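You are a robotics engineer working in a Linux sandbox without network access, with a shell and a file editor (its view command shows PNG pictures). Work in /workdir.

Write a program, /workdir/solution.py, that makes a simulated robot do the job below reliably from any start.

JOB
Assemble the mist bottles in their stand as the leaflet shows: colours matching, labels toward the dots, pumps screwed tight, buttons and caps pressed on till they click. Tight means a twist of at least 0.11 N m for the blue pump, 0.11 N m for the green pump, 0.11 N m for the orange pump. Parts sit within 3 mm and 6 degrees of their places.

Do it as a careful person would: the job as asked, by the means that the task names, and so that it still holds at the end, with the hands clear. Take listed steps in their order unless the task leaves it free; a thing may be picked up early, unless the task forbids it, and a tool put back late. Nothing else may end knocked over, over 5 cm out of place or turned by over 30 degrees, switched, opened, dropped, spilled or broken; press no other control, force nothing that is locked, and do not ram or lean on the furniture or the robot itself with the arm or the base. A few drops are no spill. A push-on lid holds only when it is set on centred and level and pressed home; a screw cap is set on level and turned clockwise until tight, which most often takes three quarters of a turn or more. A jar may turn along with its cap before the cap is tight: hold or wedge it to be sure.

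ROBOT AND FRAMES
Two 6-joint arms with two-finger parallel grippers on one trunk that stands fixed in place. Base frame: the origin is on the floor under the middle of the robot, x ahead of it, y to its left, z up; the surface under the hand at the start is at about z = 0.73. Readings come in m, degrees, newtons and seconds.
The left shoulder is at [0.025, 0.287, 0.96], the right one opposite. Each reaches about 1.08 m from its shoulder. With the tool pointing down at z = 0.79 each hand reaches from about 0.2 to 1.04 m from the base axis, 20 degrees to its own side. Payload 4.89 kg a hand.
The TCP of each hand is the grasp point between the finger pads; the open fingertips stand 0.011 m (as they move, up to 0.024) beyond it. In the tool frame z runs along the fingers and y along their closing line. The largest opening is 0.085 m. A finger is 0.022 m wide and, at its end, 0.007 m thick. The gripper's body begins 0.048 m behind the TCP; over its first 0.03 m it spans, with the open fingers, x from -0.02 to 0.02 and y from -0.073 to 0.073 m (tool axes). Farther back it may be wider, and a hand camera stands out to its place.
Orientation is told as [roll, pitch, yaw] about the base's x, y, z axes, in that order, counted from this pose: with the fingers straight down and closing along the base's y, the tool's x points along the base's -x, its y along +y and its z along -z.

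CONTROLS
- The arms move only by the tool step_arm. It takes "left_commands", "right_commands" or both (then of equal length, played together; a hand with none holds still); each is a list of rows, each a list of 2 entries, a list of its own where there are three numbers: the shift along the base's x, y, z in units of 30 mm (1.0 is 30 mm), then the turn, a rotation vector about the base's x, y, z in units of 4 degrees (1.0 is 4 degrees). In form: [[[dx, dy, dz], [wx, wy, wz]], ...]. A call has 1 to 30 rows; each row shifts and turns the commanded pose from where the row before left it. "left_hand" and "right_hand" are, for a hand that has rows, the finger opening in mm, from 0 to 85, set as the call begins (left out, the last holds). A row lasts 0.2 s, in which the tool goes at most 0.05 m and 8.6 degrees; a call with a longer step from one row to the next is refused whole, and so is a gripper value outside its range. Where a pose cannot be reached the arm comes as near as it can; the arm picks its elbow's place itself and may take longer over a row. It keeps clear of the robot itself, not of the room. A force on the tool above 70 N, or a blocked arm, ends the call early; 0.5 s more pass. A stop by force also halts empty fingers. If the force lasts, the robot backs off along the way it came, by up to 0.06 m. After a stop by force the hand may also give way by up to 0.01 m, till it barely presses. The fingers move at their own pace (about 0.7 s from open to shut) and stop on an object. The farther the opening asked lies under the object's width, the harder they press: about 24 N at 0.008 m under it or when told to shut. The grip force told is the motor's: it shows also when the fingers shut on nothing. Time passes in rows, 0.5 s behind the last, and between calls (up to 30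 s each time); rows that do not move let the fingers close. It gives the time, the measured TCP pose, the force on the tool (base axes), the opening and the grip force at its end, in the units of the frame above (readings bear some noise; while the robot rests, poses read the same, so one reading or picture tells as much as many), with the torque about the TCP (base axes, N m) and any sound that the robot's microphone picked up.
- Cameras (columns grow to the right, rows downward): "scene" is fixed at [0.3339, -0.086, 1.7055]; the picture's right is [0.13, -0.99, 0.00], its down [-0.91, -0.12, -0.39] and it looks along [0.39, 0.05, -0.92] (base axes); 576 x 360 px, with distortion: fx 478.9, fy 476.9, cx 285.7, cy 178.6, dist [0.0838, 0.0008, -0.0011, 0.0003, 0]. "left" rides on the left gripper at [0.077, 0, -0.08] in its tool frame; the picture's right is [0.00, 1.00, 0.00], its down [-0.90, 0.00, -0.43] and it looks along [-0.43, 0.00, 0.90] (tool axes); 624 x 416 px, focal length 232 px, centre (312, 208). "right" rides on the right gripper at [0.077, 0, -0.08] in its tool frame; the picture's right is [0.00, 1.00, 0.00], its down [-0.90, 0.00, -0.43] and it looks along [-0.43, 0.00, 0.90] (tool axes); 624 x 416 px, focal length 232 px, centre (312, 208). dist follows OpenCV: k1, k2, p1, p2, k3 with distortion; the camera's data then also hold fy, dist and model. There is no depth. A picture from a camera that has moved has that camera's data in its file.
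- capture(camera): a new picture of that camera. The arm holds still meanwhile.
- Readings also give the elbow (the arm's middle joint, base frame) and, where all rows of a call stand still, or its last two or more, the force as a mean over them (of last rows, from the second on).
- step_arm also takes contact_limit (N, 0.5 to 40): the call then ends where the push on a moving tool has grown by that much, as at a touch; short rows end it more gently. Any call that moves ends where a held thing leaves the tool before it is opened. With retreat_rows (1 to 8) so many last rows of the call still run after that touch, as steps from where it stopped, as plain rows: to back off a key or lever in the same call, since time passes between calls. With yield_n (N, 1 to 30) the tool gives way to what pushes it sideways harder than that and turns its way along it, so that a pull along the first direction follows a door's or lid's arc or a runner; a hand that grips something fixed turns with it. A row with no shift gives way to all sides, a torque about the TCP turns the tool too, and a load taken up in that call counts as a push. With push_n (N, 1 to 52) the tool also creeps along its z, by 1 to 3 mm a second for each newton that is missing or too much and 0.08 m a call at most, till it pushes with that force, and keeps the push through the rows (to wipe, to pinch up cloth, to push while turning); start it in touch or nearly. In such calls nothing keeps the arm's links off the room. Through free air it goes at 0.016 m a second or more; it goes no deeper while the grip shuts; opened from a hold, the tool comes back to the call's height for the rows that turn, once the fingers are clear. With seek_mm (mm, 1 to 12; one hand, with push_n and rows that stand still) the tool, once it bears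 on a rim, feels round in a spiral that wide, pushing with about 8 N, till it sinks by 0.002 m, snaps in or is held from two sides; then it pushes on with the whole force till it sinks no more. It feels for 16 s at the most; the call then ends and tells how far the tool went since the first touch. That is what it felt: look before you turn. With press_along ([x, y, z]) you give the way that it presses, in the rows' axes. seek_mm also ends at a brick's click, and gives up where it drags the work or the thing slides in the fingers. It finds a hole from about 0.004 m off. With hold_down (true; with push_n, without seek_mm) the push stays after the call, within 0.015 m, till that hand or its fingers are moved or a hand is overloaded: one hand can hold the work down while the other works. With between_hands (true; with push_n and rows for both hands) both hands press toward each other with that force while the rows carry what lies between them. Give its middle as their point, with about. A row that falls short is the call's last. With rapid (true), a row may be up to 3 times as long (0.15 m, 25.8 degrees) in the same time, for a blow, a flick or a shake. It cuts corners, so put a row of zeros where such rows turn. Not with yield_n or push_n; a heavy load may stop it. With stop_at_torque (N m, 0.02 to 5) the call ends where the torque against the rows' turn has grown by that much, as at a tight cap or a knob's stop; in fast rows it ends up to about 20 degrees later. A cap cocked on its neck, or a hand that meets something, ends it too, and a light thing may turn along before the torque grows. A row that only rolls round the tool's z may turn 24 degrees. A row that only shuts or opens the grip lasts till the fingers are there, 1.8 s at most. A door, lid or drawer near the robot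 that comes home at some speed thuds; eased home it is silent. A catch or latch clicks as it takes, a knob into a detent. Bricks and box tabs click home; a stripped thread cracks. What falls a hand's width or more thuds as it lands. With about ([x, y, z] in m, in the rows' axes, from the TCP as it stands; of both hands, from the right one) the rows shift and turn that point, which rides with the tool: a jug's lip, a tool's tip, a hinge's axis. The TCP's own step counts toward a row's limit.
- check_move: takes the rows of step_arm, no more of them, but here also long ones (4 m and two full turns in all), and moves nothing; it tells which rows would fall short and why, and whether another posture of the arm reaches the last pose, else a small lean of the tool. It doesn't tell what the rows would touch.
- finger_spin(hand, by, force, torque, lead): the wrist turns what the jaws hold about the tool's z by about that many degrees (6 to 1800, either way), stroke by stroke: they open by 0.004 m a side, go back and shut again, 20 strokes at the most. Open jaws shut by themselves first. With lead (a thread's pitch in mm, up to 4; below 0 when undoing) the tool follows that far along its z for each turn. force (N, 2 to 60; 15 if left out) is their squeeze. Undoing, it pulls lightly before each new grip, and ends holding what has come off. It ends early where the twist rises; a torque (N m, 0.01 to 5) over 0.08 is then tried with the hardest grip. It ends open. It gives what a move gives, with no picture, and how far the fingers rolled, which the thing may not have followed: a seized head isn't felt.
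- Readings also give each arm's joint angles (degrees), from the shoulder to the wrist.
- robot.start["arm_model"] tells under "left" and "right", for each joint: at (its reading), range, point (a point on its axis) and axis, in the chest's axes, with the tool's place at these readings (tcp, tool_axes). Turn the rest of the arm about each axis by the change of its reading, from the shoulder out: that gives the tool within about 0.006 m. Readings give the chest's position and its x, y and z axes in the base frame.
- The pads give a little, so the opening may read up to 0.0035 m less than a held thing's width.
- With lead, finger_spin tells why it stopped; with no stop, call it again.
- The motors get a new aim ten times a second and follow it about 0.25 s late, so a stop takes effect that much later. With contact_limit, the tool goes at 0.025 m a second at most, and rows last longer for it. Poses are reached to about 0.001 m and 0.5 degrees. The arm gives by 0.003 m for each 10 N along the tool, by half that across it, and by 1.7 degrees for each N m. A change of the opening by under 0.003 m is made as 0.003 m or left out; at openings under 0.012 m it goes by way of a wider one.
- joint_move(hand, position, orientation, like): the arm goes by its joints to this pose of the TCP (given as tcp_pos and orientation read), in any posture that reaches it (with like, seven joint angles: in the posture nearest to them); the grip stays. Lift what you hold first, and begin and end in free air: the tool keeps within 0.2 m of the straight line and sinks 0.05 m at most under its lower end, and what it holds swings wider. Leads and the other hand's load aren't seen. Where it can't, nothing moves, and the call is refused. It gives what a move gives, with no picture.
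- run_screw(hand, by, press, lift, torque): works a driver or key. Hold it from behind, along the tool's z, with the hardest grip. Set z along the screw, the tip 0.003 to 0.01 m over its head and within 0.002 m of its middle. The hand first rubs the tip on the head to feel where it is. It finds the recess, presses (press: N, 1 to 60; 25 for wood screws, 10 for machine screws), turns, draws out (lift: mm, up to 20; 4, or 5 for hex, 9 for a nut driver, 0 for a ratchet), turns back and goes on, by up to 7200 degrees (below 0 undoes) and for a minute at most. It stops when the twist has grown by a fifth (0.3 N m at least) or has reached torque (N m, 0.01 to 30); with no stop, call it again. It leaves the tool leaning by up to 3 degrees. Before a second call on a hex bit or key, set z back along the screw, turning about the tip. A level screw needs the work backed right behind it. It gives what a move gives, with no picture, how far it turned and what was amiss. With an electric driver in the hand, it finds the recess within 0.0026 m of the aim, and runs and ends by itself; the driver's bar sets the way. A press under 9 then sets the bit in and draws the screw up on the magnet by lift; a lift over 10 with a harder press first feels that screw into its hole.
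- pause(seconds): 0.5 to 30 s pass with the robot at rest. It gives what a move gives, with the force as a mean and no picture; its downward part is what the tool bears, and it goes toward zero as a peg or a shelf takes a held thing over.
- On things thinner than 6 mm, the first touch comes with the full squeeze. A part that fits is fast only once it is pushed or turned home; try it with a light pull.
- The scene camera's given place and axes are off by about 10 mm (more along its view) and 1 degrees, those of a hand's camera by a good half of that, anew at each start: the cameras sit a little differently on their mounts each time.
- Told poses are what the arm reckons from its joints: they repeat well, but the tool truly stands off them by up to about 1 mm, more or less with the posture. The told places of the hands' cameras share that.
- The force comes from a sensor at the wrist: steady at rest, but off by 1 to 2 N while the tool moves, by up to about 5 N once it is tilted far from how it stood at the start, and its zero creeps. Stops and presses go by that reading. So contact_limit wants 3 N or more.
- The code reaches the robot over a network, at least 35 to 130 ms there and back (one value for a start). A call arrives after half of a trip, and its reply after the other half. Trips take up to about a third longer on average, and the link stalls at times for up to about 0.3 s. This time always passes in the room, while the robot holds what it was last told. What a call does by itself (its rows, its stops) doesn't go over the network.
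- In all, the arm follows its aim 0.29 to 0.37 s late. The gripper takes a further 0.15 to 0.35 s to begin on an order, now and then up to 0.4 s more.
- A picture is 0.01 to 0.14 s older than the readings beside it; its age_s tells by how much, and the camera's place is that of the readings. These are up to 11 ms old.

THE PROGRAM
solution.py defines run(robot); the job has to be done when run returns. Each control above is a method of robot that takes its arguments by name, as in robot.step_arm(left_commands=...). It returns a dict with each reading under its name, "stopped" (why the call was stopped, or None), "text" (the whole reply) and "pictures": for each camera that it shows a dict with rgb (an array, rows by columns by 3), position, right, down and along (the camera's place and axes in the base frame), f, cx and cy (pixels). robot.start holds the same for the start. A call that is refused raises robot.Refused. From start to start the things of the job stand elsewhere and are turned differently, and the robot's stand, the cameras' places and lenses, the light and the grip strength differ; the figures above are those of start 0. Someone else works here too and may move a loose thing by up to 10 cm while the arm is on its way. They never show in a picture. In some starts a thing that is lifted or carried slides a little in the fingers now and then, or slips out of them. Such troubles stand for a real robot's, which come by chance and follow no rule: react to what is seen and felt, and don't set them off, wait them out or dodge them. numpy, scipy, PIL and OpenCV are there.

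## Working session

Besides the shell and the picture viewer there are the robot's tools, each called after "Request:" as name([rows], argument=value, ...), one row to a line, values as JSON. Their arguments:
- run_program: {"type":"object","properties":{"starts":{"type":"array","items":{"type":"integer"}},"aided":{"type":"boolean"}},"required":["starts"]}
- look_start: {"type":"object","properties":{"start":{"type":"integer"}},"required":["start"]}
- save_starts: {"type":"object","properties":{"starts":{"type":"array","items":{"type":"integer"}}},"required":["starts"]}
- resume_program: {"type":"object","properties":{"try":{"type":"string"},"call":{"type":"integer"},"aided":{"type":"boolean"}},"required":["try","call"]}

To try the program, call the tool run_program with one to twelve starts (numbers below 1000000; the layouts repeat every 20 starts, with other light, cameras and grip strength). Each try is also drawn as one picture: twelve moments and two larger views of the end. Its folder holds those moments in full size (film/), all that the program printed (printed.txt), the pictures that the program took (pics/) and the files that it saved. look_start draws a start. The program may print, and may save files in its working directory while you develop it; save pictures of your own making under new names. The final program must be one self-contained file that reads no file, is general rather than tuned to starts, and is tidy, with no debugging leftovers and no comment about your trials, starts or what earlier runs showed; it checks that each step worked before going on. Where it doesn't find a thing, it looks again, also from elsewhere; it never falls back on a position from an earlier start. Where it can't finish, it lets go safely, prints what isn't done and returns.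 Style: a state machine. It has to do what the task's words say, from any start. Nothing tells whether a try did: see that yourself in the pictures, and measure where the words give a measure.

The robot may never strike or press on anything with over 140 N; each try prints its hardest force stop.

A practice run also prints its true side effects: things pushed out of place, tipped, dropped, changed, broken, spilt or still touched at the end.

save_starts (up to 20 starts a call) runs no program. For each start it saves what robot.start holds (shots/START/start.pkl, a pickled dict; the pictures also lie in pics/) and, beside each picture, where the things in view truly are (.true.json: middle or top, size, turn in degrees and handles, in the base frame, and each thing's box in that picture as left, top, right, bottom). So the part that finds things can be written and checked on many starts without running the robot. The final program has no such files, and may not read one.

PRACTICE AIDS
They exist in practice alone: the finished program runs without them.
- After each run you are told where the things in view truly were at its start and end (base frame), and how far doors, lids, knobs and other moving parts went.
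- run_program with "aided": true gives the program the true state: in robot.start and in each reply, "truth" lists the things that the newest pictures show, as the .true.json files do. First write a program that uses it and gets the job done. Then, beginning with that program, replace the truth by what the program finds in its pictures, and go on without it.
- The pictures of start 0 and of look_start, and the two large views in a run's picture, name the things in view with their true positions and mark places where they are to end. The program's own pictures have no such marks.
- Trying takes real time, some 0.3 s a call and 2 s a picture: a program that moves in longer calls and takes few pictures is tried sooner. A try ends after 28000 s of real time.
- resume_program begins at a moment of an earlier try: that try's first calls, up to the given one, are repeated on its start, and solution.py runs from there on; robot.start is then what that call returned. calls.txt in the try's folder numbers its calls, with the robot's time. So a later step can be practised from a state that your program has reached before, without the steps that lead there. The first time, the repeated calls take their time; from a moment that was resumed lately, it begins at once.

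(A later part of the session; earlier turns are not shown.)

```bash
cd /workdir; cat dev/src/40_arm.py dev/src/50_vision.py
```

```text
# ---------------------------------------------------------------------------------------- the arms

UPPER_ARM, FOREARM = 425.0, 392.0
WRIST_BACK, WRIST_OFFSET, WRIST_LINK = 242.0, 134.0, 100.0
REACH = (260.0, 800.0)
SPIN_LIMIT = 165.0
FULL_OPENING = 85.0
SQUEEZE = 8.0
TOUCH_FORCE = 5.0
CAMERA = shift(77, 0, -80) @ turn(Y, -np.degrees(np.arcsin(0.43))) @ turn(Z, 90.0)
HOUSING = np.array([box(40, 44, (-200, -80)), box((-57, -30), 20, (-122, -79)),
                    box((30, 102), 18, (-125, -77)), box(45, 45, (-300, -142))])


def fingertip(opening):
    """How far the fingertips stand beyond the TCP."""
    return np.sqrt(56.9 ** 2 - (opening / 2 - 5.59) ** 2) - 32.2


def finger_boxes(opening):
    inner, tip = opening / 2, fingertip(opening)
    boxes = [box(20, 63 + 0.12 * opening, (-100, -46)), box(20, inner + 20, (-62, -28))]
    for side in (-1, 1):
        for half_x, outer, near, far in ((11, 7, 0, 38), (11, 13, 5, 45), (14, 20, 30, 45),
                                         (14, 32, 37, 70)):
            span = side * np.array([inner, inner + outer])
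            boxes.append(box(half_x, span, (tip - far, tip - near)))
    return np.array(boxes)


class Arm:
    """One arm with its hand and camera: where it can go, and the commands that take it there."""

    def __init__(self, robot, name):
        self.robot, self.name = robot, name
        self.side = 1 if name == "left" else -1
        self.shoulder = 1000 * np.array(robot.start["chest position"]) + (60, 420 * self.side, 0)
        self.reply = robot.start
        self.bias = np.zeros(3)       # of the told TCP against the one that the pictures imply
        self.aim = self.measured()
        self.opening = FULL_OPENING
        self.mount = np.eye(4)        # the true camera in the frame of the told one
        self.board_colour = None
        self.load = None              # the part in the hand
        self.hold = None              # its pose in the tool frame

    def read(self, name):
        return np.array(self.reply[f"{self.name}_{name}"], float)

    def measured(self):
        roll, pitch, yaw = self.read("orientation")
        return tool_pose(1000 * self.read("tcp_pos") - self.bias, yaw, pitch, roll)

    def jaw_gap(self):
        return 1000 * float(self.read("opening"))

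    def wrist(self, positions, fingers):
        """The wrist's centre, the normal of the arm's plane and the middle wrist joint's axis."""
        centre = positions - WRIST_BACK * fingers
        out = centre - self.shoulder
        offset = np.arcsin(np.minimum(WRIST_OFFSET / length(out[..., :2]), 1))
        azimuth = np.arctan2(out[..., 1], out[..., 0]) + self.side * offset
        normal = np.stack([-np.sin(azimuth), np.cos(azimuth), 0 * azimuth], -1)
        return centre, normal, unit(np.cross(fingers, normal))

    def spin(self, tools):
        """The angle of the last joint."""
        _, _, forward = self.wrist(place(tools), axis(tools))
        sine, cosine = ((forward * axis(tools, k)).sum(-1) for k in (1, 0))
        return np.degrees(np.arctan2(-sine, -cosine))

    def reaches(self, tools):
        centre, normal, forward = self.wrist(place(tools), axis(tools))
        span = length(centre - WRIST_LINK * forward + self.side * WRIST_OFFSET * normal
                      - self.shoulder)
        return ((span > REACH[0]) & (span < REACH[1]) & (np.abs(self.spin(tools)) < SPIN_LIMIT)
                & (np.abs((axis(tools) * normal).sum(-1)) < 0.9))

    def body(self, tools, opening=None, extra=NO_BOXES):
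        """The boxes of the hand and the links for each tool pose; extra ones ride on the tool."""
        opening = self.opening if opening is None else opening
        hand = tools[:, None] @ np.concatenate([finger_boxes(opening), HOUSING, extra])
        centre, normal, forward = self.wrist(place(tools), axis(tools))
        outward = self.side * WRIST_OFFSET * normal
        knee = centre - WRIST_LINK * forward
        line = knee + outward - self.shoulder
        span = length(line)[:, None]
        along = np.minimum((span ** 2 + UPPER_ARM ** 2 - FOREARM ** 2) / (2 * span), UPPER_ARM)
        elbow = (self.shoulder + along * unit(line)
                 + np.sqrt(UPPER_ARM ** 2 - along ** 2) * np.cross(unit(line), normal))
        links = [beam(centre, knee, normal, 50), beam(knee, knee + outward, forward, 50),
                 beam(knee + outward, elbow, normal, 50),
                 beam(self.shoulder - outward, elbow - outward, normal, 62)]
        return np.concatenate([hand, np.stack(links, 1)], 1)

    def load_boxes(self):
        return NO_BOXES if self.load is None else self.hold @ self.load.kind.boxes

    def path(self, start, goal, step, angle):
        """Tool poses on a straight line, along which the last joint turns evenly."""
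        spins = self.spin(start), self.spin(goal)
        swing = np.degrees(np.arccos(np.clip(axis(start) @ axis(goal), -1, 1)))
        count = max(length(place(goal) - place(start)) / step,
                    np.hypot(swing, spins[1] - spins[0]) / angle, 1)
        for count in itertools.count(int(np.ceil(count))):
            share = np.linspace(0, 1, count + 1)[:, None]
            positions = place(start) + share * (place(goal) - place(start))
            fingers = unit(axis(start) + share * (axis(goal) - axis(start)))
            forward = self.wrist(positions, fingers)[2]
            spin = np.radians(spins[0] + share * (spins[1] - spins[0]))
            x = -np.cos(spin) * forward + np.sin(spin) * np.cross(fingers, forward)
            tools = frame(positions, np.stack([x, np.cross(fingers, x), fingers], -1))
            if angle_between(tools[1:], tools[:-1]).max() <= angle or count > 300:
                return tools[1:]

    def step(self, tools, **options):
        """One call that takes the commanded pose through the given ones."""
        before = np.concatenate([self.aim[None], tools[:-1]])
        turns = Rotation.from_matrix((tools @ inv(before))[:, :3, :3]).as_rotvec(degrees=True)
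        rows = np.stack([(place(tools) - place(before)) / 30, turns / 4], 1)
        self.reply = self.robot.step_arm(**{f"{self.name}_commands": rows.tolist()}, **options)
        self.aim = tools[-1]
        return self.reply["stopped"]

    def move(self, *stops, opening=None, step=45.0, settle=0):
        """Go through the stops in free air."""
        options, tools, last = {}, [], self.aim
        if opening is not None:
            options[f"{self.name}_hand"] = self.opening = float(opening)
        for stop in stops:
            tools += [last] * bool(tools) + list(self.path(last, stop, step, 8.0))
            last = stop
        tools += [last] * settle
        for first in range(0, len(tools), 30):
            stopped = self.step(np.array(tools[first:first + 30]), **options)
            if stopped:
                self.aim = self.measured()
                raise Setback(f"the {self.name} arm was stopped: {stopped}")
        if length(place(self.measured()) - place(last)) > 12:
            self.aim = self.measured()
            raise Setback(f"the {self.name} arm did not arrive")

    def feel(self, goal, force=TOUCH_FORCE, step=4.0):
        """Go slowly on a straight line until something is touched; tell the way that is left."""
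        way = unit(place(goal) - place(self.aim))
        at_rest = self.read("contact_force")
        left = (place(goal) - place(self.aim)) @ way
        while left > 0.3:
            stopped = self.step(self.path(self.aim, goal, step, 2.0)[:30], contact_limit=force)
            before, left = left, (place(goal) - place(self.aim)) @ way
            if stopped:
                left = (place(goal) - place(self.measured())) @ way
                self.aim = frame(place(goal) - left * way, goal[:3, :3])
                if "as much as was asked" not in stopped:
                    raise Setback(f"the {self.name} arm was stopped: {stopped}")
                if length(self.read("contact_force") - at_rest) > force / 2 or before - left < 1:
                    return left
        return 0.0

    def push(self, force, **options):
        """Press straight down with the given force."""
        self.step(np.array([self.aim] * 5), push_n=force, press_along=[0, 0, -1], **options)
        self.aim = frame(place(self.measured()), self.aim[:3, :3])

    def set_jaws(self, opening):
        self.step(self.aim[None], **{f"{self.name}_hand": float(opening)})
        self.opening = self.jaw_gap()

    def heard_click(self):
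        return any(word in str(self.reply.get("heard")) for word in ("snap", "click"))


# ------------------------------------------------------------------------------------------ vision

# Twists (shift, turn) along which a fit may move a pose, each as long as the doubt about it.
SLIDE = np.diag([30.0, 30.0, 0.0, 0.0, 0.0, 30.0])
SLIDE_AND_RISE = np.diag([30.0, 30.0, 1.5, 0.0, 0.0, 30.0])
ROAM = np.diag([30.0, 30.0, 6.0, 0.0, 0.0, 30.0])
TUMBLE = np.diag([30.0, 30.0, 5.0, 30.0, 30.0, 30.0])
MOUNT_DOUBT = np.diag([6.0, 6.0, 6.0, 1.0, 1.0, 1.0])

# points: model points; pulls: pixels across the edge for each mm that a point moves;
# offsets: pixels from the point to the edge that was found; weights: how clear that edge is
Edges = namedtuple("Edges", "points pulls offsets weights")


class View:
    """A picture of a hand's camera."""

    def __init__(self, arm, picture, screens):
        self.arm, self.rgb = arm, picture["rgb"]
        axes = np.c_[picture["right"], picture["down"], picture["along"]]
        self.told = frame(1000 * np.array(picture["position"]),
                          Rotation.from_matrix(axes).as_matrix())
        self.tool = self.told @ inv(CAMERA)
        self.focal = picture["f"]
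        self.centre = np.array([picture["cx"], picture["cy"]]) - 0.5
        self.fingers = self.tool @ finger_boxes(arm.jaw_gap())
        self.screens = screens        # boxes of what else rides on the robot
        self.tone = cv2.GaussianBlur(np.sqrt(self.rgb.astype(np.float32)), (0, 0), 0.7)
        self.maps = {}

    @property
    def camera(self):
        return self.told @ self.arm.mount

    @property
    def eye(self):
        return place(self.camera)

    def project(self, points):
        local = carry(inv(self.camera), points)
        return local[..., :2] / np.maximum(local[..., 2:], 1.0) * self.focal + self.centre

    def rays(self, pixels):
        pixels = np.atleast_2d(pixels)
        local = np.c_[(pixels - self.centre) / self.focal, np.ones(len(pixels))]
        return unit(local) @ self.camera[:3, :3].T

    def on_level(self, pixels, z):
        rays = self.rays(pixels)
        return self.eye + rays * ((z - self.eye[2]) / np.minimum(rays[:, 2], -1e-3))[:, None]

    def sees(self, points, things=NO_BOXES, border=4):
        pixels = self.project(points)
        size = np.array(self.rgb.shape[1::-1])
        seen = ((pixels > border) & (pixels < size - 1 - border)).all(-1)
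        seen &= (points - self.eye) @ axis(self.camera) > 20
        boxes = np.concatenate([self.fingers, self.screens, things])
        seen[seen] = ~hidden(self.eye, points[seen], boxes)
        return seen

    def chroma(self):
        """Log ratios of red and of blue to green, both zero on the board."""
        balance = 1.0 if self.arm.board_colour is None else self.arm.board_colour
        rgb = self.tone ** 2 / np.float32(balance) + 4
        return np.log(rgb[..., 0] / rgb[..., 1]), np.log(rgb[..., 2] / rgb[..., 1])

    def likeness(self, colour):
        """For each pixel, from 0 to 1, how much it is of a part's colour or of the board's."""
        if not self.maps:
            red, blue = self.chroma()
            self.maps = {"blue": ramp(blue - red / 2, 0.1, 0.5),
                         "green": ramp(np.minimum(-red, 0.15 - blue), 0.05, 0.3),
                         "orange": ramp(red - blue, 0.35, 1.2),
                         "board": 1 - ramp(np.abs(red - blue), 0.1, 0.35)}
        return self.maps[colour]

    def sample(self, image, pixels):
        grid = np.float32(np.atleast_2d(pixels))
        grid = grid if grid.ndim == 3 else grid[None]
        values = cv2.remap(image, grid, None, cv2.INTER_LINEAR, borderMode=cv2.BORDER_REPLICATE)
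        return values.reshape(np.shape(pixels)[:-1] + image.shape[2:])

    def edges(self, points, normals, reach, colour=None):
        """Look for an edge along each normal; with a colour, for one where that colour ends."""
        if not len(points):
            return Edges(points, points, np.zeros(0), np.zeros(0))
        steps = np.arange(-2 * round(reach) - 6, 2 * round(reach) + 7) / 2
        pixels = self.project(points)
        line = pixels[:, None] + steps[:, None] * normals[:, None]
        tone = self.sample(self.tone, line)
        contrast = length(np.roll(tone, -1, 1) - np.roll(tone, 1, 1))
        peak = (contrast >= np.roll(contrast, 1, 1)) & (contrast >= np.roll(contrast, -1, 1))
        clear = contrast / (contrast + 0.5) * ramp(contrast, 0.1, 0.3)
        if colour:
            likeness = uniform_filter1d(self.sample(self.likeness(colour), line), 3, 1)
            clear = clear * ramp(np.roll(likeness, 4, 1) - np.roll(likeness, -4, 1), 0.05, 0.5)
        merit = peak * clear * np.exp(-0.5 * (steps / reach) ** 2)
        row, best = np.arange(len(points)), 6 + merit[:, 6:-6].argmax(1)
        low, top, high = (contrast[row, best + k] for k in (-1, 0, 1))
        offsets = steps[best] + np.clip(0.25 * (high - low) / (2 * top - low - high + 1e-6), -1, 1)
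        pulls = np.stack([((self.project(points + 0.1 * way) - pixels) * normals).sum(1) * 10
                          for way in (X, Y, Z)], 1)
        return Edges(points, pulls, offsets, (peak * clear)[row, best])

    def line_edges(self, points, tangents, reach, things=NO_BOXES, colour=None):
        """Edges along model lines that run anticlockwise, seen from above, round their face."""
        seen = self.sees(points, things)
        points = points[seen]
        along = unit(self.project(points + tangents[seen]) - self.project(points))
        return self.edges(points, np.c_[-along[:, 1], along[:, 0]], reach, colour)

    def hull(self, points):
        """The outline of a convex solid: its corners, their pixels and the sides' normals."""
        pixels = self.project(points)
        order = cv2.convexHull(np.float32(pixels), returnPoints=False)[:, 0]
        sides = unit(np.roll(pixels[order], -1, 0) - pixels[order])
        return points[order], pixels[order], np.c_[sides[:, 1], -sides[:, 0]]

    def outline_edges(self, hulls, alike, reach, things, colour):
        """Edges along the outline of some convex solids, but not before others of their colour."""
        shapes = [self.hull(hull) for hull in hulls + alike]
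        found = []
        for index, (points, pixels, normals) in enumerate(shapes[:len(hulls)]):
            way = np.r_[0, np.cumsum(length(np.roll(pixels, -1, 0) - pixels))]
            at = np.arange(0.5, way[-1], max(way[-1] / 64, 2.0))
            side = np.searchsorted(way, at) - 1
            share = ((at - way[side]) / np.diff(way)[side])[:, None]
            points = (1 - share) * points[side] + share * np.roll(points, -1, 0)[side]
            keep, pixels = self.sees(points, things), self.project(points)
            for _, others, outward in shapes[:index] + shapes[index + 1:]:
                keep &= ((pixels[:, None] - others) * outward).sum(-1).max(1) > 1.5
            found.append(self.edges(points[keep], normals[side][keep], reach, colour))
        return join(found)

    def blobs(self, colour, without=()):
        """Middle pixels and solid angles of the patches of a colour, but for the given solids."""
        mask = np.uint8(self.likeness(colour) > 0.55)
        for points in without:
            pixels = np.int32(np.clip(self.hull(points)[1], -5000, 5000).round())
            cv2.fillConvexPoly(mask, pixels, 0)
            cv2.polylines(mask, [pixels], True, 0, 5)
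        middles, areas = np.zeros((0, 2)), []
        for contour in cv2.findContours(mask, cv2.RETR_EXTERNAL, cv2.CHAIN_APPROX_SIMPLE)[0]:
            hull = cv2.convexHull(contour)
            moments = cv2.moments(hull)
            if moments["m00"] > 15:
                middles = np.r_[middles, [(moments["m10"], moments["m01"])] / np.r_[moments["m00"]]]
                areas.append(moments["m00"] + cv2.arcLength(hull, True) / 2)
        return middles, areas * (self.rays(middles) @ axis(self.camera)) ** 3 / self.focal ** 2


def join(edge_sets):
    return Edges(*map(np.concatenate, zip(*edge_sets)))


def leverage(edges, pivot):
    """Pixels across each edge for a shift by 1 mm and for a turn by 1 degree about the pivot."""
    return np.c_[edges.pulls, np.radians(np.cross(edges.points - pivot, edges.pulls))]


def solve(slopes, edges, reach, moved):
    """The robust least-squares step, in units of doubt, after those already moved."""
    step = np.zeros(len(moved))
    for scale in np.array([0.6, 0.4, 0.25, 0.25]) * reach:
        weights = edges.weights / (1 + ((edges.offsets - slopes @ step) / scale) ** 2) ** 2
        step = np.linalg.solve(slopes.T @ (weights[:, None] * slopes) + np.eye(len(step)),
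                               slopes.T @ (weights * edges.offsets) - moved)
    return step


def support(edges):
    """The share of a model's edges that the pictures bear out."""
    fits = ramp(edges.weights, 0.05, 0.3) * np.exp(-0.5 * (edges.offsets / 0.6) ** 2)
    return fits.sum() / (len(fits) + 5)


def refine(pose, freedom, measure, reaches):
    """Move a pose until its edges lie on the pictures'. Gives the pose and its support."""
    moved = np.zeros(len(freedom))
    for reach in reaches:
        edges = measure(pose, reach)
        step = solve(leverage(edges, place(pose)) @ freedom.T, edges, reach, moved)
        pose, moved = twisted(pose, step @ freedom), moved + step
    return pose, support(measure(pose, 2))


def rectangle(x, y, half, margin, count):
    """Points and tangents along a level rectangle, anticlockwise, but for its corners."""
    points, tangents = [], []
    for normal in (X, Y, -X, -Y):
        tangent = np.cross(Z, normal)
        run = np.linspace(-1, 1, count) * (np.abs(tangent[:2]) @ half - margin)
        points.append((x, y, 0) + normal * np.r_[half, 0] + run[:, None] * tangent)
        tangents.append(np.tile(tangent, (count, 1)))
    return np.concatenate(points), np.concatenate(tangents)


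def stand_edges(view, pose, reach, things=NO_BOXES):
    lines = [rectangle(0, 0, STAND_HALF, 11, 20)]
    for slot in SLOTS:
        lines.append(rectangle(POCKET_X, slot, np.full(2, POCKET_HALF), 4, 6))
        lines.append((ring(DOT_RADIUS, 0, 16) + (DOT_X, slot, 0), np.cross(Z, ring(1, 0, 16))))
    points, tangents = map(np.concatenate, zip(*lines))
    return view.line_edges(carry(pose, points), tangents @ pose[:3, :3].T, reach, things)


def fit_stand(views, pose, things=NO_BOXES, freedom=SLIDE_AND_RISE, reaches=(6, 4, 3, 2, 2)):
    def measure(pose, reach):
        return join([stand_edges(view, pose, reach, things) for view in views])
    return refine(pose, freedom, measure, reaches)


def find_stand(view, z):
    """Try the poses that a blue and a green dot suggest. Gives the best one and its support."""
    dots = {}
    for colour in ("blue", "green"):
        middles, angles = view.blobs(colour)
        points = view.on_level(middles, z)
        areas = angles * length(points - view.eye) ** 2 / -view.rays(middles)[:, 2]
        dots[colour] = points[np.abs(np.log(areas / (np.pi * DOT_RADIUS ** 2))) < 0.8]
    best = None, 0.0
    for blue, green in itertools.product(dots["blue"], dots["green"]):
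        for at_blue, at_green in itertools.permutations(SLOTS, 2):
            if abs(length(blue - green) / abs(at_blue - at_green) - 1) < 0.12:
                y = unit((blue - green) / (at_blue - at_green))
                pose = frame((blue + green) / 2, np.c_[np.cross(y, Z), y, Z])
                pose = pose @ shift(-DOT_X, -(at_blue + at_green) / 2, 0)
                best = max(best, fit_stand([view], pose, freedom=ROAM), key=lambda fit: fit[1])
    return best


def read_dots(views, stand):
    """For each colour, the slot whose dot has it."""
    def merit(colour, slot):
        points = carry(stand, ring(3, 0, 6) + (DOT_X, slot, 0))
        return sum(view.sample(view.likeness(colour), view.project(points)).mean()
                   for view in views if view.sees(points).all())
    order = max(itertools.permutations(SLOTS), key=lambda order: sum(map(merit, COLOURS, order)))
    return dict(zip(COLOURS, order))


def seek_stand(view, guess, things=NO_BOXES):
    """Fit the stand from several starts round a guess."""
    return max((fit_stand([view], shift(x, y, 0) @ guess, things, ROAM, (8, 5, 3, 2))
                for x, y in itertools.product((0, -10, 10), repeat=2)), key=lambda fit: fit[1])


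def calibrate(arm, views, stand):
    """Find the camera's true place on its hand from views of the stand."""
    moved = np.zeros(12)
    apparent = [seek_stand(view, stand)[0] for view in views]
    for reach in (12, 6, 4, 3, 2, 2):
        found, slopes = [], []
        for view, pose in zip(views, apparent):
            edges = stand_edges(view, pose, 3)
            way = edges.points - carry(stand @ inv(pose), edges.points)
            found.append(edges._replace(offsets=edges.offsets + (edges.pulls * way).sum(1)))
            to_camera = np.kron(np.eye(2), view.camera[:3, :3])
            slopes.append(np.c_[leverage(edges, place(stand)) @ SLIDE_AND_RISE,
                                -leverage(edges, view.eye) @ to_camera @ MOUNT_DOUBT])
        step = solve(np.concatenate(slopes), join(found), reach, moved)
        moved += step
        stand = twisted(stand, step[:6] @ SLIDE_AND_RISE)
        arm.mount = arm.mount @ twisted(np.eye(4), step[6:] @ MOUNT_DOUBT)
        apparent = [stand] * len(views)
    return stand, min(support(stand_edges(view, stand, 2)) for view in views)


def find_board(views):
    """Slide the board's front and side edges over a map of where wood gives way to grey."""
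    cell, z = 4.0, TABLE_Z + BOARD_THICKNESS
    cells = place(shift(*np.mgrid[200:1100:cell, -700:700:cell], z))
    half_x, half_y = np.int32(np.round(BOARD_HALF / cell))
    merit = np.zeros(cells.shape[:2])
    for view in views:
        red, blue = view.chroma()
        warmth = view.sample(red - blue, view.project(cells))
        warmth[~view.sees(cells)] = np.nan
        fall_x, fall_y = (np.nan_to_num(np.roll(warmth, 2, k) - np.roll(warmth, -2, k))
                          .clip(-0.3, 0.3) for k in (0, 1))
        front = uniform_filter1d(fall_x, 2 * half_y, 1) * half_y
        side = uniform_filter1d(fall_y, 2 * half_x, 0) * half_x
        merit += np.roll(front, half_x, 0) + np.roll(side, half_y, 1) - np.roll(side, -half_y, 1)
    merit = gaussian_filter(merit, 1.5)
    best = np.unravel_index(merit.argmax(), merit.shape)
    return frame(cells[best]) if merit[best] > 0.05 * (half_x + half_y) else None


def board_colour(view, board):
    points = carry(board, place(shift(*np.mgrid[-140:141:7, -310:311:7], 0)).reshape(-1, 3))
    rgb = view.sample(view.tone, view.project(points[view.sees(points)])) ** 2 + 1
    return np.median(rgb / rgb[:, 1:2], 0)


def fit_board(views, pose, things):
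    points, tangents = rectangle(0, 0, BOARD_HALF, 10, 40)

    def measure(pose, reach):
        return join([view.line_edges(carry(pose, points), tangents @ pose[:3, :3].T, reach,
                                     things, "board") for view in views])
    return refine(pose, SLIDE, measure, (12, 8, 4, 2, 2))
```

```bash
cd /workdir; cat dev/src/60_parts.py dev/src/70_planning.py
```

```text
# ------------------------------------------------------------------------------- finding the parts

def resting_poses(kind):
    """Ways in which a part can rest on a level surface through the origin."""
    lying = shift(0, 0, kind.radius) @ turn(Y, 90.0)
    standing = shift(0, 0, kind.half_length)
    if kind is PUMP:
        return list(turn(Z, np.arange(0, 360, 45.0)) @ lying)
    if kind is BOTTLE:
        return [*(turn(Z, np.arange(0, 90, 22.5)) @ standing),
                *(turn(Z, np.arange(0, 360, 30.0)) @ lying)]
    return [standing, *(turn(Z, np.arange(0, 180, 30.0)) @ lying)]


class Finder:
    """Finds one part in some views."""

    def __init__(self, world, part, views):
        self.world, self.part, self.kind, self.views = world, part, part.kind, views
        self.things = world.things([part])
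        self.alike = world.same_colour(part)

    def measure(self, pose, reach):
        hulls = [carry(pose, hull) for hull in self.kind.hulls]
        return join([view.outline_edges(hulls, self.alike, reach, self.things, self.part.colour)
                     for view in self.views])

    def fill(self, view, points):
        """How much of the part's colour a view shows at some points; None if it can't tell."""
        seen = view.sees(points, self.things)
        if seen.mean() < 0.7:
            return None
        return view.sample(view.likeness(self.part.colour), view.project(points[seen])).mean()

    def is_gone(self, pose):
        """Whether the newest view that shows a pose's place finds it empty."""
        points = carry(pose, self.kind.hulls[0] * 0.8)
        fills = [self.fill(view, points) for view in self.views
                 if length(view.eye - place(pose)) < 400]
        fills = [fill for fill in fills if fill is not None]
        return bool(fills) and fills[-1] < 0.25

    def ground(self, points):
        """The height of what a part would rest on at each point."""
        heights = self.world.height(points)
        for top in (self.world.board @ RACK[0], self.world.stand @ STAND):
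            local = carry(inv(top), points)
            over = (np.abs(local[:, :2]) < 1).all(1) & (local[:, 2] > 1)
            heights[over] = top[2, 3] + top[2, 2]
        return heights

    def hints(self):
        """Places that patches of the right colour and size point to, with the views that agree."""
        world, kind = self.world, self.kind
        levels = world.board[2, 3] + np.array([-BOARD_THICKNESS, 0, STAND_HEIGHT, 88])
        heights = {kind.radius, kind.half_length + 2}
        blobs = [view.blobs(self.part.colour, self.alike) for view in self.views]
        points = [np.zeros((0, 3))]
        for view, (middles, _) in zip(self.views, blobs):
            for level, height in itertools.product(levels, heights) if len(middles) else ():
                found = view.on_level(middles, level + height)
                points.append(found[np.abs(self.ground(found) - level) < 3])
        points = np.concatenate(points)
        local = carry(inv(world.board @ TABLE), points)
        points = points[(np.abs(local[:, :2]) < 1).all(1)]
        agree = np.zeros((len(points), len(self.views)))
        for index, (view, (middles, angles)) in enumerate(zip(self.views, blobs)):
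            if not len(points):
                break
            away = length(points - view.eye)[:, None]
            miss = length(unit(points - view.eye)[:, None] - view.rays(middles)) * away
            areas = angles * away ** 2
            size = np.maximum(np.log(kind.areas[0] / areas), np.log(areas / kind.areas[1]))
            match = np.exp(-(miss / (0.6 * kind.radius + 1)) ** 2 - (size.clip(0) / 0.5) ** 2)
            seen = view.sees(points, self.things) & (away[:, 0] < 550)
            agree[:, index] = seen * match.max(1, initial=0)
            likeness = cv2.dilate(view.likeness(self.part.colour), np.ones((7, 7)))
            empty = view.sample(likeness, view.project(points)) < 0.3
            agree[seen & empty & (agree[:, index] < 0.1), :index] *= 0.3
        hints = []
        for best in np.argsort(-agree.sum(1)):
            if agree[best].max() > 0.3 and all(length(points[best] - point) > 2 * kind.radius
                                               for point, _ in hints):
                views = [view for view, vote in zip(self.views, agree[best]) if vote > 0.15]
                hints.append((points[best], views))
        return hints[:3]

    def reaches(self, point):
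        size = self.views[0].focal * self.kind.radius / min(length(view.eye - point)
                                                           for view in self.views)
        return np.maximum(np.array([0.7, 0.5, 0.3, 0.15, 0]) * size, 2)

    def fit_at(self, point, freedom=SLIDE):
        """The resting pose near a point that the views bear out best, and its support."""
        floor = shift(point[0], point[1], self.ground(point[None])[0])
        starts = [floor @ pose for pose in resting_poses(self.kind)]
        if self.kind is PUMP and floor[2, 3] > self.world.board[2, 3] + STAND_HEIGHT + 10:
            starts = [floor @ shift(0, 0, PUMP.half_length)]
        starts.sort(key=lambda pose: abs(pose[2, 3] - point[2]))
        starts = [pose for pose in starts if abs(pose[2, 3] - point[2]) < 18] or starts
        reaches = self.reaches(point)
        fits = [refine(pose, SLIDE, self.measure, reaches[:3]) for pose in starts]
        fits.sort(key=lambda fit: -fit[1])
        fits = [refine(pose, freedom, self.measure, reaches[2:]) for pose, _ in fits[:3]]
        return max(fits, key=lambda fit: fit[1])

    def fit_leaning(self, point):
        """Like fit_at, for a part that may lean on something."""
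        starts = frame(point) @ turn(Z, np.arange(0, 360, 45.0)) @ turn(Y, 55.0)
        if self.kind in (BOTTLE, PUMP):
            starts = [*starts, *(starts @ turn(Y, 60.0))]
        reaches = self.reaches(point)
        fits = [refine(pose, TUMBLE, self.measure, np.repeat(reaches[:3], 2)) for pose in starts]
        return refine(max(fits, key=lambda fit: fit[1])[0], TUMBLE, self.measure, reaches[2:])

    def search(self):
        """The best supported pose in all the views, or None."""
        best, best_merit = None, 0.0
        for point, views in self.hints():
            views = sorted(views, key=lambda view: length(view.eye - point))[:3]
            pose, backing = Finder(self.world, self.part, views).fit_at(point)
            merit = backing + 0.1 * len(views)
            if merit > max(best_merit, 0.6) and not self.is_gone(pose):
                best, best_merit = pose, merit
        return best


# ---------------------------------------------------------------------------------------- planning

ROUTE_MARGIN, THING_MARGIN, FLOOR_MARGIN = 10.0, 2.5, 0.8
APPROACH = 45.0     # straight way of the fingers to a grasp and back
HOVER = 12.0        # room under a part that waits over its place
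PLAY = 10.0         # by which the jaws open wider than a part
DEPTHS = (1.5, 3.0, 4.5, 7.0, 9.5)
# Heights and setbacks toward the robot at which a route may cross over.
CROSSINGS = ((0, 0), (840, 0), (870, 0), (900, 0), (940, 0), (990, 0), (900, 70), (960, 100),
             (1030, 60), (1080, 150))
VIEW_TURNS = np.array([tool_pose(ORIGIN, yaw, pitch, roll) for yaw in range(-180, 180, 30)
                       for pitch in (-45, -25, -5, 15, 30) for roll in (-28, 0, 28)])
VIEW_SPOTS = unit(np.array([(0, -0.12, 1), (0, -0.45, 1), (-0.5, -0.15, 1), (0.5, -0.15, 1)]))

# hold: the part's pose in the tool frame; width: between the pads; draw: straight way back with
# the part; attitude: the tool's tilt for setting it down, or None if it goes to its seat
Plan = namedtuple("Plan", "hold width draw attitude")


class Planner:
    """Chooses routes, viewpoints and grasps for one arm that keep clear of all that is known."""

    def __init__(self, world, arm, other):
        self.world, self.arm, self.other = world, arm, other

    def other_arm(self):
        return self.other.body(self.other.aim[None], extra=self.other.load_boxes())[0]

    def obstacles(self):
        return np.concatenate([self.world.floor(), self.world.hazards(), self.other_arm()])

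    def route(self, goal, opening):
        """Stops that lead to the goal as low as is safe, or None."""
        arm, start, obstacles = self.arm, self.arm.aim, self.obstacles()
        for level, back in CROSSINGS:
            stops = [start]
            for end in (start, goal):
                if level > end[2, 3] + 2 or back:
                    stops.append(shift(-back, 0, max(level - end[2, 3], 0)) @ end)
            stops.append(goal)
            tools = np.concatenate([start[None]] + [arm.path(a, b, 12.0, 4.0)
                                                    for a, b in zip(stops, stops[1:])])
            if not arm.reaches(tools[3:]).all():
                continue
            way = np.cumsum(np.r_[0, length(np.diff(place(tools), axis=0))
                                  + 2 * angle_between(tools[1:], tools[:-1])])
            gaps = clearance(arm.body(tools, opening, arm.load_boxes()), obstacles, 15.0)
            needed = np.minimum(gaps[0] + 0.08 * way, gaps[-1] + 0.08 * (way[-1] - way)) - 2
            if (gaps >= np.minimum(needed, ROUTE_MARGIN)).all():
                return stops[1:]
        return None

    def viewpoints(self, points, distances, cost, opening, without=()):
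        """Tool poses from which the points can be seen, the best first.

        cost rates the directions from the points to the camera.
        """
        arm, target = self.arm, points.mean(0)
        spots = carry(CAMERA, np.concatenate([VIEW_SPOTS * away for away in distances]))
        rotations = np.repeat(VIEW_TURNS[:, :3, :3], len(spots), 0)
        tools = frame(target - carry(VIEW_TURNS, spots).reshape(-1, 3), rotations)
        tools = tools[arm.reaches(tools)]
        eyes = place(tools @ CAMERA)
        costs = (cost(unit(eyes - target)) + length(eyes - target) / distances[0]
                 + 0.3 * (1 - (unit(target - eyes) * axis(tools @ CAMERA)).sum(1))
                 + np.abs(arm.spin(tools) - arm.spin(arm.aim)) / 600
                 + angle_between(tools, arm.aim) / 600)
        order = np.argsort(costs)[:700]
        tools, eyes, costs = tools[order], eyes[order], costs[order]
        free = clearance(arm.body(tools, opening, arm.load_boxes()), self.obstacles(), 15.0) > 12
        tools, eyes, costs = tools[free], eyes[free], costs[free]
        things = np.concatenate([self.world.things(without), self.other_arm()])
        covered = hidden(eyes[:, None], points, things)
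        covered |= hidden(place(CAMERA), carry(inv(tools), points),
                          np.concatenate([finger_boxes(opening), arm.load_boxes()]))
        covered = covered.mean(1)
        return [tools[k] for k in np.argsort(costs + 3 * covered) if covered[k] < 0.6]

    def room(self, tools, ways, opening, without, base=NO_BOXES, extra=NO_BOXES):
        """The least gap to things when each tool pose is shifted by each of the ways.

        It is negative where the arm can't reach, or where the hand would touch the floor or the
        base, to which it may come closer than to other things.
        """
        arm = self.arm
        things = np.concatenate([self.world.things(without), self.other_arm()])
        things = things[~np.isclose(things[:, None], base).all((2, 3)).any(1)]
        under = np.concatenate([self.world.floor(), base])
        gaps = np.where(clearance(arm.body(tools, opening), under, 2.0) < FLOOR_MARGIN, -1.0, 15.0)
        for way in ways:
            moved = frame(way) @ tools
            gaps[~arm.reaches(moved)] = -1.0
            live = gaps > 0
            bodies = arm.body(moved[live], opening, extra)
            gaps[live] = np.minimum(gaps[live], clearance(bodies, things, 15.0))
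        return gaps

    def seat_tool(self, part, hold, width):
        """The best tool pose for seating a part that is held so, and its cost; or None."""
        kind, world = part.kind, self.world
        tools = world.seat(part) @ turn(Z, np.arange(0, 360, 360 if kind.square else 15)) @ inv(hold)
        ways = [Z * rise for rise in np.linspace(0, kind.entry + HOVER, 6)]
        gaps = self.room(tools, ways, width + PLAY, [part], world.column(part))
        costs = (axis(tools, 0) @ axis(world.stand, 0) + np.abs(self.arm.spin(tools)) / 200
                 + 0.2 * (8 - gaps).clip(0))
        best = np.argmin(np.where(gaps > THING_MARGIN, costs, np.inf))
        return (tools[best], costs[best]) if gaps[best] > THING_MARGIN else None

    def free_spots(self, part):
        """Places on the board with room to work, the best first, and their costs."""
        world = self.world
        spots = place(world.board @ shift(*np.mgrid[-120:121:20, -280:281:20], 0)).reshape(-1, 3)
        room = clearance(frame(spots)[:, None] @ box(1, 1, (0, 120)), world.things([part]), 80.0)
        costs = (length(spots - part.last_place) / 300 - room / 12
                 + (length(spots - self.arm.shoulder) - 680).clip(0) / 50)
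        chosen = []
        for k in np.argsort(costs):
            if len(chosen) < 16 and (length(spots[chosen] - spots[k]) > 35).all():
                chosen.append(k)
        return spots[chosen], costs[chosen]

    def rest_tool(self, part, hold, width, attitude):
        """The best tool pose for setting a part down with the tool so tilted, and its cost."""
        spots, costs = self.free_spots(part)
        foot = np.r_[place(attitude @ hold)[:2], carry(attitude @ hold, part.kind.points)[:, 2].min()]
        turned = turn(Z, np.arange(0, 360, 30)) @ frame(-foot) @ attitude
        tools = (frame(spots)[:, None] @ turned).reshape(-1, 4, 4)
        ways = [ORIGIN, Z * HOVER * 2, -axis(tools) * APPROACH]
        gaps = self.room(tools, ways, width + PLAY, [part], extra=hold @ part.kind.boxes)
        costs = (np.repeat(costs - costs[0], len(turned)) + np.abs(self.arm.spin(tools)) / 200
                 + 0.3 * (15 - gaps))
        best = np.argmin(np.where(gaps > 6, costs, np.inf))
        return (tools[best], costs[best]) if gaps[best] > 6 else None

    def grasps(self, part, across):
        """Tool poses that take a part across its axis or by its ends, their costs, the width."""
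        kind, pose = part.kind, part.pose
        if across:
            lying = 5 < slant(pose) < 175 and not kind.square
            first = unit(np.cross(Z, axis(pose))) if lying else axis(pose, 0)
            closing = turn(axis(pose), np.arange(0, 360, 90 if kind.square else 15))[:, :3, :3] @ first
        else:
            closing = np.array([axis(pose), -axis(pose)])
        closing = closing[np.abs(closing[:, 2]) < 0.52]
        width = 2 * (kind.radius if across else kind.half_length)
        down = unit(closing * closing[:, 2:] - Z)
        steepest = frame(ORIGIN, np.stack([np.cross(closing, down), closing, down], -1))
        along, deepest = kind.grip
        way, tilt, along, aside, depth = np.array(list(itertools.product(
            range(len(closing)), np.arange(-60, 61, 7.5), {along, 0.6 * along},
            (0, -2.5, 2.5, -5, 5), [d for d in DEPTHS if d <= deepest]))).reshape(-1, 5).T
        tools = (frame(place(pose) + along[:, None] * axis(pose)) @ steepest[np.int32(way)]
                 @ turn(Y, tilt) @ shift(aside, 0, depth - fingertip(width)))
        costs = (np.abs(tilt) / 40 + 3 * np.abs(tools[:, 2, 1]) + 0.15 * np.abs(aside)
                 - 2.5 * np.log(np.minimum(depth, 11 - np.abs(aside)))
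                 + np.abs(self.arm.spin(tools)) / 250
                 + (along if slant(pose) > 45 else -along) / 20)
        innermost = carry(inv(tools) @ pose, kind.points)[..., 2].min(1)
        closed = clearance(tools[:, None] @ finger_boxes(width), self.world.floor(), 2.0)
        keep = self.arm.reaches(tools) & (innermost > -26) & (closed >= FLOOR_MARGIN)
        return tools[keep], costs[keep], width

    @staticmethod
    def endings(part, tools, across):
        """What may follow the grasps, the most useful first: seat the part, stand it up, lay it
        down, move it as it is. Yields extra costs and the tool's tilts for setting it down."""
        holds, lean = inv(tools) @ part.pose, slant(part.pose)
        bend = np.degrees(np.arctan2(holds[:, 0, 2], -holds[:, 2, 2]))
        if across:
            limit = 50 if part.kind is PUMP and lean > 20 else 1
            yield np.where(np.abs(bend) < limit, np.abs(bend) / 20, np.inf)[None], None
        if part.kind is PUMP:
            return
        # A button is too short for a full quarter turn near the floor, but it rights itself.
        slack = np.array([0.0, 12.0, 24.0] if part.kind is BUTTON else [0.0])[:, None]
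        for goal in [0] * across + [90] * (across and lean > 105):
            pitch = bend - np.sign(bend) * (goal + slack)
            costs = np.where(np.abs(pitch) <= 60, np.abs(pitch) / 40 + slack / 12, np.inf)
            yield costs, tool_pose(ORIGIN, 0.0, pitch)
        yield np.zeros((1, len(tools))), frame(ORIGIN, tools[None, :, :3, :3])

    def plan(self, part, aside=False):
        """The best way to take a part and to go on with it, or None."""
        for across in (True, False) if part.kind in (BUTTON, CAP) else (True,):
            tools, costs, width = self.grasps(part, across)
            for extra, attitudes in self.endings(part, tools, across) if len(tools) else ():
                if attitudes is not None or not aside:
                    plan = self.best_plan(part, tools, width, costs + extra, attitudes)
                    if plan:
                        return plan
        return None

    def best_plan(self, part, tools, width, costs, attitudes):
        draw = PUMP.entry if part.kind is PUMP and slant(part.pose) <= 20 else APPROACH
        useful = np.isfinite(costs).any(0)
        ways = [-axis(tools[useful]) * back for back in np.linspace(0, draw, 4)]
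        gaps = np.full(len(tools), -1.0)
        gaps[useful] = self.room(tools[useful], ways, width + PLAY, [part], self.world.beneath(part))
        costs = np.where(gaps > THING_MARGIN, costs + 0.4 * (10 - gaps).clip(0), np.inf)
        plans, ends = [], {}
        for flat in np.argsort(costs, None)[:np.isfinite(costs).sum()]:
            option, k = np.unravel_index(flat, costs.shape)
            hold = inv(tools[k]) @ part.pose
            attitude = None if attitudes is None else attitudes[option, k]
            key = (*hold[:3, (0 if part.kind.square else 2):].round(1).ravel(),
                   *(() if attitude is None else attitude[2].round(1)))
            if key not in ends:
                ends[key] = (self.seat_tool(part, hold, width) if attitude is None
                             else self.rest_tool(part, hold, width, attitude))
            if ends[key]:
                plans.append((costs[option, k] + ends[key][1], Plan(hold, width, draw, attitude)))
            if len(plans) == 4 or len(ends) > 150:
                break
        return min(plans, key=lambda plan: plan[0])[1] if plans else None
```

```bash
cd /workdir; cat dev/src/80_job.py dev/src/99_collect.py dev/tail.py dev/build.py dev/off.py
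```

```text
# ----------------------------------------------------------------------------------------- the job

State = enum.Enum("State", "FIND_STAND CALIBRATE CHOOSE SURVEY LOOK PICK SET_DOWN FIT SCREW "
                           "INSPECT RECOVER FINISH")

LOOKOUTS = ((480, 250, 1060), (600, 200, 1080), (380, 330, 1080))
PARKING = (400, 450, 1030)
CALIBRATION_TURNS = ((0, -25, 0), (0, 25, 0), (75, 0, -20), (-80, -25, 0), (-100, 20, 20),
                     (-160, -15, 0))
MAX_ATTEMPTS = 9


class Job:
    def __init__(self, robot):
        self.robot = robot
        self.world = World()
        self.arms = [Arm(robot, "left"), Arm(robot, "right")]
        self.arm = self.arms[0]       # the one at work
        self.views = []               # the pictures since a part was last moved
        self.close_views = []         # those of them that were taken for the part at hand
        self.part = None
        self.plan = None
        self.lookouts = list(LOOKOUTS)

    # ---- means that the states share

    def other(self, arm):
        return self.arms[arm is self.arms[0]]

    def planner(self, arm=None):
        arm = arm or self.arm
        return Planner(self.world, arm, self.other(arm))

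    def go(self, goal, opening=None, arm=None, settle=0):
        """Travel to a pose; the jaws narrow before the way and widen after it."""
        arm = arm or self.arm
        narrow = opening if opening is not None and opening < arm.opening - 3 else None
        stops = self.planner(arm).route(goal, narrow or arm.opening)
        if stops is None:
            raise Setback(f"the {arm.name} arm finds no free way")
        arm.move(*stops, opening=narrow, settle=settle)
        if opening is not None and opening > arm.opening + 1:
            arm.set_jaws(opening)

    def park(self, arm):
        goal = tool_pose(np.multiply(PARKING, (1, arm.side, 1)))
        if length(place(arm.aim) - place(goal)) > 20:
            self.go(goal, arm=arm)

    def use(self, arm):
        self.park(self.other(arm))
        self.arm = arm

    def arm_near(self, point):
        return self.arm if abs(point[1]) < 40 else self.arms[int(point[1] < 0)]

    def snap(self, arm=None):
        """Take a picture; it also tells just where the tool stands."""
        arm = arm or self.arm
        picture = self.robot.capture(camera=arm.name)["pictures"][arm.name]
        screens = np.concatenate([self.planner(arm).other_arm(), arm.aim @ arm.load_boxes()])
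        view = View(arm, picture, screens)
        arm.bias += 0.2 * (place(arm.measured()) - place(view.tool))
        arm.aim = view.tool
        self.views = self.views[-24:] + [view]
        return view

    def look_at(self, points, distances, cost, without=(), opening=None):
        opening = None if self.arm.load else min(self.arm.opening, opening or 40.0)
        planner = self.planner()
        width = opening or self.arm.opening
        for tool in planner.viewpoints(points, distances, cost, width, without)[:12]:
            if planner.route(tool, width):
                self.go(tool, opening, settle=2)
                return self.snap()
        raise Setback("there is no viewpoint")

    def review(self):
        """Forget loose parts whose places are seen empty, and look for the unknown ones."""
        for part in self.world.parts:
            if part.pose is not None and not part.mounted:
                if Finder(self.world, part, self.views[-1:]).is_gone(part.pose):
                    part.pose = None
        for kind in (BOTTLE, PUMP, CAP, BUTTON):
            for part in self.world.parts:
                if part.kind is kind and part.pose is None and part is not self.arm.load:
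                    part.pose = Finder(self.world, part, self.views).search()
                    if part.pose is not None:
                        part.last_place = place(part.pose)

    def missing(self):
        return [part for part in self.world.parts
                if part.pose is None and part is not self.arm.load and part.attempts < MAX_ATTEMPTS]

    # ---- the states

    def find_stand(self):
        if not self.lookouts:
            print("The board and the stand were not found.")
            return State.FINISH
        lookout, views = self.lookouts.pop(0), []
        for arm in self.arms:
            arm.move(shift(0, 0, max(0, 1000 - arm.aim[2, 3])) @ arm.aim,
                     tool_pose(np.multiply(lookout, (1, arm.side, 1))), settle=2)
            views.append(self.snap(arm))
        self.world.board = find_board(views)
        if self.world.board is None:
            return State.FIND_STAND
        for view in views:
            view.arm.board_colour = board_colour(view, self.world.board)
        fits = [find_stand(view, self.world.board[2, 3] + STAND_HEIGHT) for view in views]
        stand, backing = max(fits, key=lambda fit: fit[1])
        if backing < 0.35:
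            return State.FIND_STAND
        self.world.stand = stand
        return State.CALIBRATE

    def calibrate(self):
        world = self.world
        for arm in self.arms:
            self.use(arm)
            views = []
            for yaw, pitch, roll in CALIBRATION_TURNS:
                attitude = tool_pose(ORIGIN, yaw * arm.side, pitch, roll * arm.side)
                spots = carry(attitude @ CAMERA, np.arange(170, 330, 15)[:, None] * unit(Z - 0.3 * Y))
                tools = frame(place(world.stand) - spots) @ attitude
                tools = tools[arm.reaches(tools)]
                tools = tools[clearance(arm.body(tools), self.planner().obstacles()) > 12]
                if len(tools) and self.planner().route(tools[0], arm.opening):
                    self.go(tools[0], settle=2)
                    views.append(self.snap())
            stand, backing = calibrate(arm, views, world.stand) if len(views) > 3 else (None, 0)
            if backing < 0.4:
                arm.mount = np.eye(4)
                return State.FIND_STAND
            world.stand = stand
        world.slots = read_dots(self.views, world.stand)
        world.board[2, 3] = world.stand[2, 3] - STAND_HEIGHT
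        world.board = fit_board(self.views, world.board, world.fixtures())[0]
        self.review()
        return State.SURVEY

    def survey(self):
        """Look wherever a missing part may lie unseen, the likeliest places first."""
        world = self.world
        grid = place(shift(*np.mgrid[-330:211:20, -470:471:20], 0))
        cells = carry(world.board, grid)
        cells[..., 2] = world.height(cells.reshape(-1, 3)).reshape(grid.shape[:2]) + 7
        odds = np.exp(-length((np.abs(grid[..., :2]) - BOARD_HALF).clip(0)) / 150)
        odds[hidden(cells + 60 * Z, cells, world.fixtures()[len(RACK):])] = 0
        for _ in range(16):
            missing = self.missing()
            if not missing:
                break
            chance = odds * sum(1 if part.last_place is None else
                                0.1 + np.exp(-(length(cells - part.last_place) / 150) ** 2)
                                for part in missing)
            for view in self.views:
                chance *= 1 - 0.8 * view.sees(cells, world.things()) * ramp(
                    length(cells - view.eye), 480, 330)
            best = np.unravel_index((chance * gaussian_filter(chance, 3)).argmax(), chance.shape)
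            target = cells[best]
            odds[length(cells - target) < 30] *= 0.3
            self.use(self.arm_near(target))
            earlier = [view for view in self.views if view.sees(target[None], world.things())[0]]
            try:
                self.look_at(target + ring(6, 0, 4), (270, 330), lambda ways: 2 * (1 - ways[:, 2])
                             + sameness(ways, target, earlier), opening=FULL_OPENING)
            except Setback:
                odds[length(cells - target) < 60] = 0
            self.review()
        for part in self.missing():
            print(f"The {part.name} was not found.")
            part.attempts = MAX_ATTEMPTS
        world.surveyed = all(part.pose is not None for part in world.parts if part.kind is BOTTLE)
        return State.CHOOSE


def sameness(ways, target, views):
    """How much each direction from a target repeats those of some views."""
    return sum(2 * np.exp((ways @ unit(view.eye - target) - 1) / 0.35) for view in views)


def run(robot):
    job = dev_start(robot)
    state = State.FIND_STAND
    while state is not State.CHOOSE and state is not State.FINISH:
        dev_state(job, state)
        state = getattr(job, state.name.lower())()
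    dev_state(job, state)
    for part in sorted(job.world.parts, key=lambda p: 0 if p.pose is None else p.pose[1, 3]):
        if part.pose is None or (part.kind is PUMP and part.colour != 'orange'):
            continue
        job.part = part
        job.use(job.arm_near(place(part.pose)))
        views = []
        for k in range(3):
            target = place(part.pose)
            lying = 30 < slant(part.pose) < 150 and part.kind is not BOTTLE
            def cost(ways):
                c = ((np.degrees(np.arcsin(ways[:, 2])) - 48) / 25) ** 2 + sameness(ways, target, views)
                if lying and k < 2: c = c - 2 * ramp((1 - 2 * k) * ways @ axis(part.pose), 0.3, 0.8)
                return c
            try:
                views.append(job.look_at(carry(part.pose, part.kind.points[::4]), (170, 210) if part.kind is BOTTLE else (120, 150, 190), cost, [part]))
            except Setback as e:
                print('setback', part.name, e)
        job.close_views = views
        if views:
            part.pose, b = Finder(job.world, part, views).fit_at(place(part.pose), SLIDE_AND_RISE)
            print(part.name, place(part.pose).round(1), round(slant(part.pose)), round(b, 2))
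        dev_state(job, State.LOOK)


# ============================== development only ==============================
import pickle as _pk, time as _tm
np.set_printoptions(suppress=True, precision=2, linewidth=160)


class Recorder:
    def __init__(s, robot):
        s._r, s.start, s.Refused, s.n, s.t = robot, robot.start, robot.Refused, 0, 0
        s.f = open('log.pkl', 'wb'); s.put(('start', {}, dict(robot.start)))
    def put(s, x): _pk.dump(x, s.f); s.f.flush()
    def __getattr__(s, name):
        def call(**kw):
            s.n += 1
            r = getattr(s._r, name)(**kw)
            s.t = r.get('time', s.t)
            d = dict(r)
            if r.get('pictures'):
                for p in r['pictures'].values(): p['call'] = s.n
                d['pictures'] = {c: dict(p, rgb=cv2.imencode('.png', p['rgb'])[1]) for c, p in r['pictures'].items()}
            s.put((name, kw, d))
            if r.get('heard') or (r.get('stopped') and 'as much as was asked' not in r['stopped']): print('   [%d] %s heard=%s stopped=%s' % (s.n, name, r.get('heard'), r.get('stopped')))
            return r
        return call


_vi = View.__init__
def _view_init(self, arm, picture, screens):
    _vi(self, arm, picture, screens); self.call = picture.get('call')
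View.__init__ = _view_init


def dev_pack(job):
    def pk(x):
        if isinstance(x, Arm): return ('@arm', job.arms.index(x))
        if isinstance(x, Part): return ('@part', job.world.parts.index(x))
        if isinstance(x, View): return ('@view', x.call, job.arms.index(x.arm), x.fingers, x.screens)
        if isinstance(x, Kind): return ('@kind', KINDS.index(x))
        if isinstance(x, Plan): return ('@plan', tuple(x))
        if isinstance(x, list): return [pk(y) for y in x]
        if isinstance(x, set): return ('@set', [pk(y) for y in x])
        return x
    def d(o, skip): return {k: pk(v) for k, v in vars(o).items() if k not in skip}
    return dict(job=d(job, ('robot', 'world', 'arms')), world=d(job.world, ('parts',)), parts=[d(p, ()) for p in job.world.parts], arms=[d(a, ('robot',)) for a in job.arms])


def dev_unpack(job, snap, log):
    cache = {}
    def up(x):
        if isinstance(x, list): return [up(y) for y in x]
        if isinstance(x, tuple) and x and isinstance(x[0], str) and x[0][:1] == '@':
            if x[0] == '@arm': return job.arms[x[1]]
            if x[0] == '@part': return job.world.parts[x[1]]
            if x[0] == '@kind': return KINDS[x[1]]
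            if x[0] == '@plan': return Plan(*x[1])
            if x[0] == '@set': return set(up(x[1]))
            if x[1] not in cache:
                arm = job.arms[x[2]]; p = dict(log[x[1]][2]['pictures'][arm.name]); p['rgb'] = cv2.imdecode(p['rgb'], 1)
                cache[x[1]] = View(arm, p, x[4]); cache[x[1]].fingers = x[3]
            return cache[x[1]]
        return x.copy() if isinstance(x, np.ndarray) else x
    for o, d in [*zip(job.arms, snap['arms']), *zip(job.world.parts, snap['parts']), (job.world, snap['world']), (job, snap['job'])]:
        for k, v in d.items(): setattr(o, k, up(v))


def dev_load(path):
    calls, snaps = [], []
    with open(path, 'rb') as f:
        while True:
            try: x = _pk.load(f)
            except (EOFError, _pk.UnpicklingError): break
            (snaps if x[0] == '@state' else calls).append(x)
    return calls, snaps


_T0 = _tm.time()
def dev_start(robot):
    return Job(Recorder(robot))


def dev_state(job, state):
    r = job.robot
    r.put(('@state', state.name, r.n, dev_pack(job)))
    print('[%d] t=%.0f real=%.0f cpu=%.0f %s %s %s' % (r.n, r.t, _tm.time() - _T0, _tm.process_time(), state.name, job.part.name if job.part else '', job.arm.name))
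import sys,glob
# build.py final | dev | <experiment file>
mode=sys.argv[1]
src=''.join(open(f).read() for f in sorted(glob.glob('/workdir/dev/src/[1-8]*.py')))
if mode=='final': src+=open('/workdir/dev/src/90_run.py').read()
else: src+=open('/workdir/dev/tail.py').read()+open(f'/workdir/dev/src/99_{mode}.py').read()
open(sys.argv[2] if len(sys.argv)>2 else '/workdir/solution.py','w').write(src)
print(len(src.splitlines()),'lines')
# offline access to the program and the logs
import sys,glob,pickle,types,numpy as np,cv2
src=''.join(open(f).read() for f in sorted(glob.glob('/workdir/dev/src/[1-8]*.py')))+open('/workdir/dev/tail.py').read()
open('/tmp/prog_dev.py','w').write(src); sys.path.insert(0,'/tmp'); sys.dont_write_bytecode=True
import prog_dev as P
from prog_dev import *
class Fake:
    Refused=RuntimeError
    def __init__(s,start): s.start=start
def load(run):
    return dev_load(glob.glob(f'/workdir/runs/{run}*/log.pkl')[0])
def job_at(log,k):
    calls,snaps=log; job=Job(Fake(calls[0][2])); dev_unpack(job,snaps[k][3],calls); return job
def picture(log,n):
    p=list(log[0][n][2]['pictures'].values())[0]; return cv2.imdecode(p['rgb'],1)
def truth(log,upto=10**9):
    T={}
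    for c in log[0][:upto+1]:
        for t in c[2].get('truth') or []:
            T[t['name'].replace('mist ','').replace('spray ','').replace('dust ','')]=t
    return T
def tile(view,point,size=60,scale=4,draw=(),text='',gamma=1):
    u=view.project(np.array([point]))[0]; M=np.array([[-scale,0,scale*u[0]+size*scale/2],[0,-scale,scale*u[1]+size*scale/2]])
    im=view.rgb[...,::-1] if gamma==1 else np.uint8(255*(view.rgb[...,::-1]/255)**gamma)
    im=cv2.warpAffine(np.ascontiguousarray(im),M,(int(size*scale),)*2,flags=cv2.INTER_CUBIC)
    for pts,col in draw:
        for q in view.project(pts)@M[:,:2].T+M[:,2]: cv2.circle(im,(int(round(q[0])),int(round(q[1]))),1,col,-1)
    cv2.putText(im,text,(3,12),0,.42,(0,255,255),1); return im
def sheet(ims,cols,out='/workdir/dev/m.png'):
    ims=list(ims)
    while len(ims)%cols: ims.append(ims[0]*0)
    cv2.imwrite(out,np.vstack([np.hstack(ims[i:i+cols]) for i in range(0,len(ims),cols)]))
```

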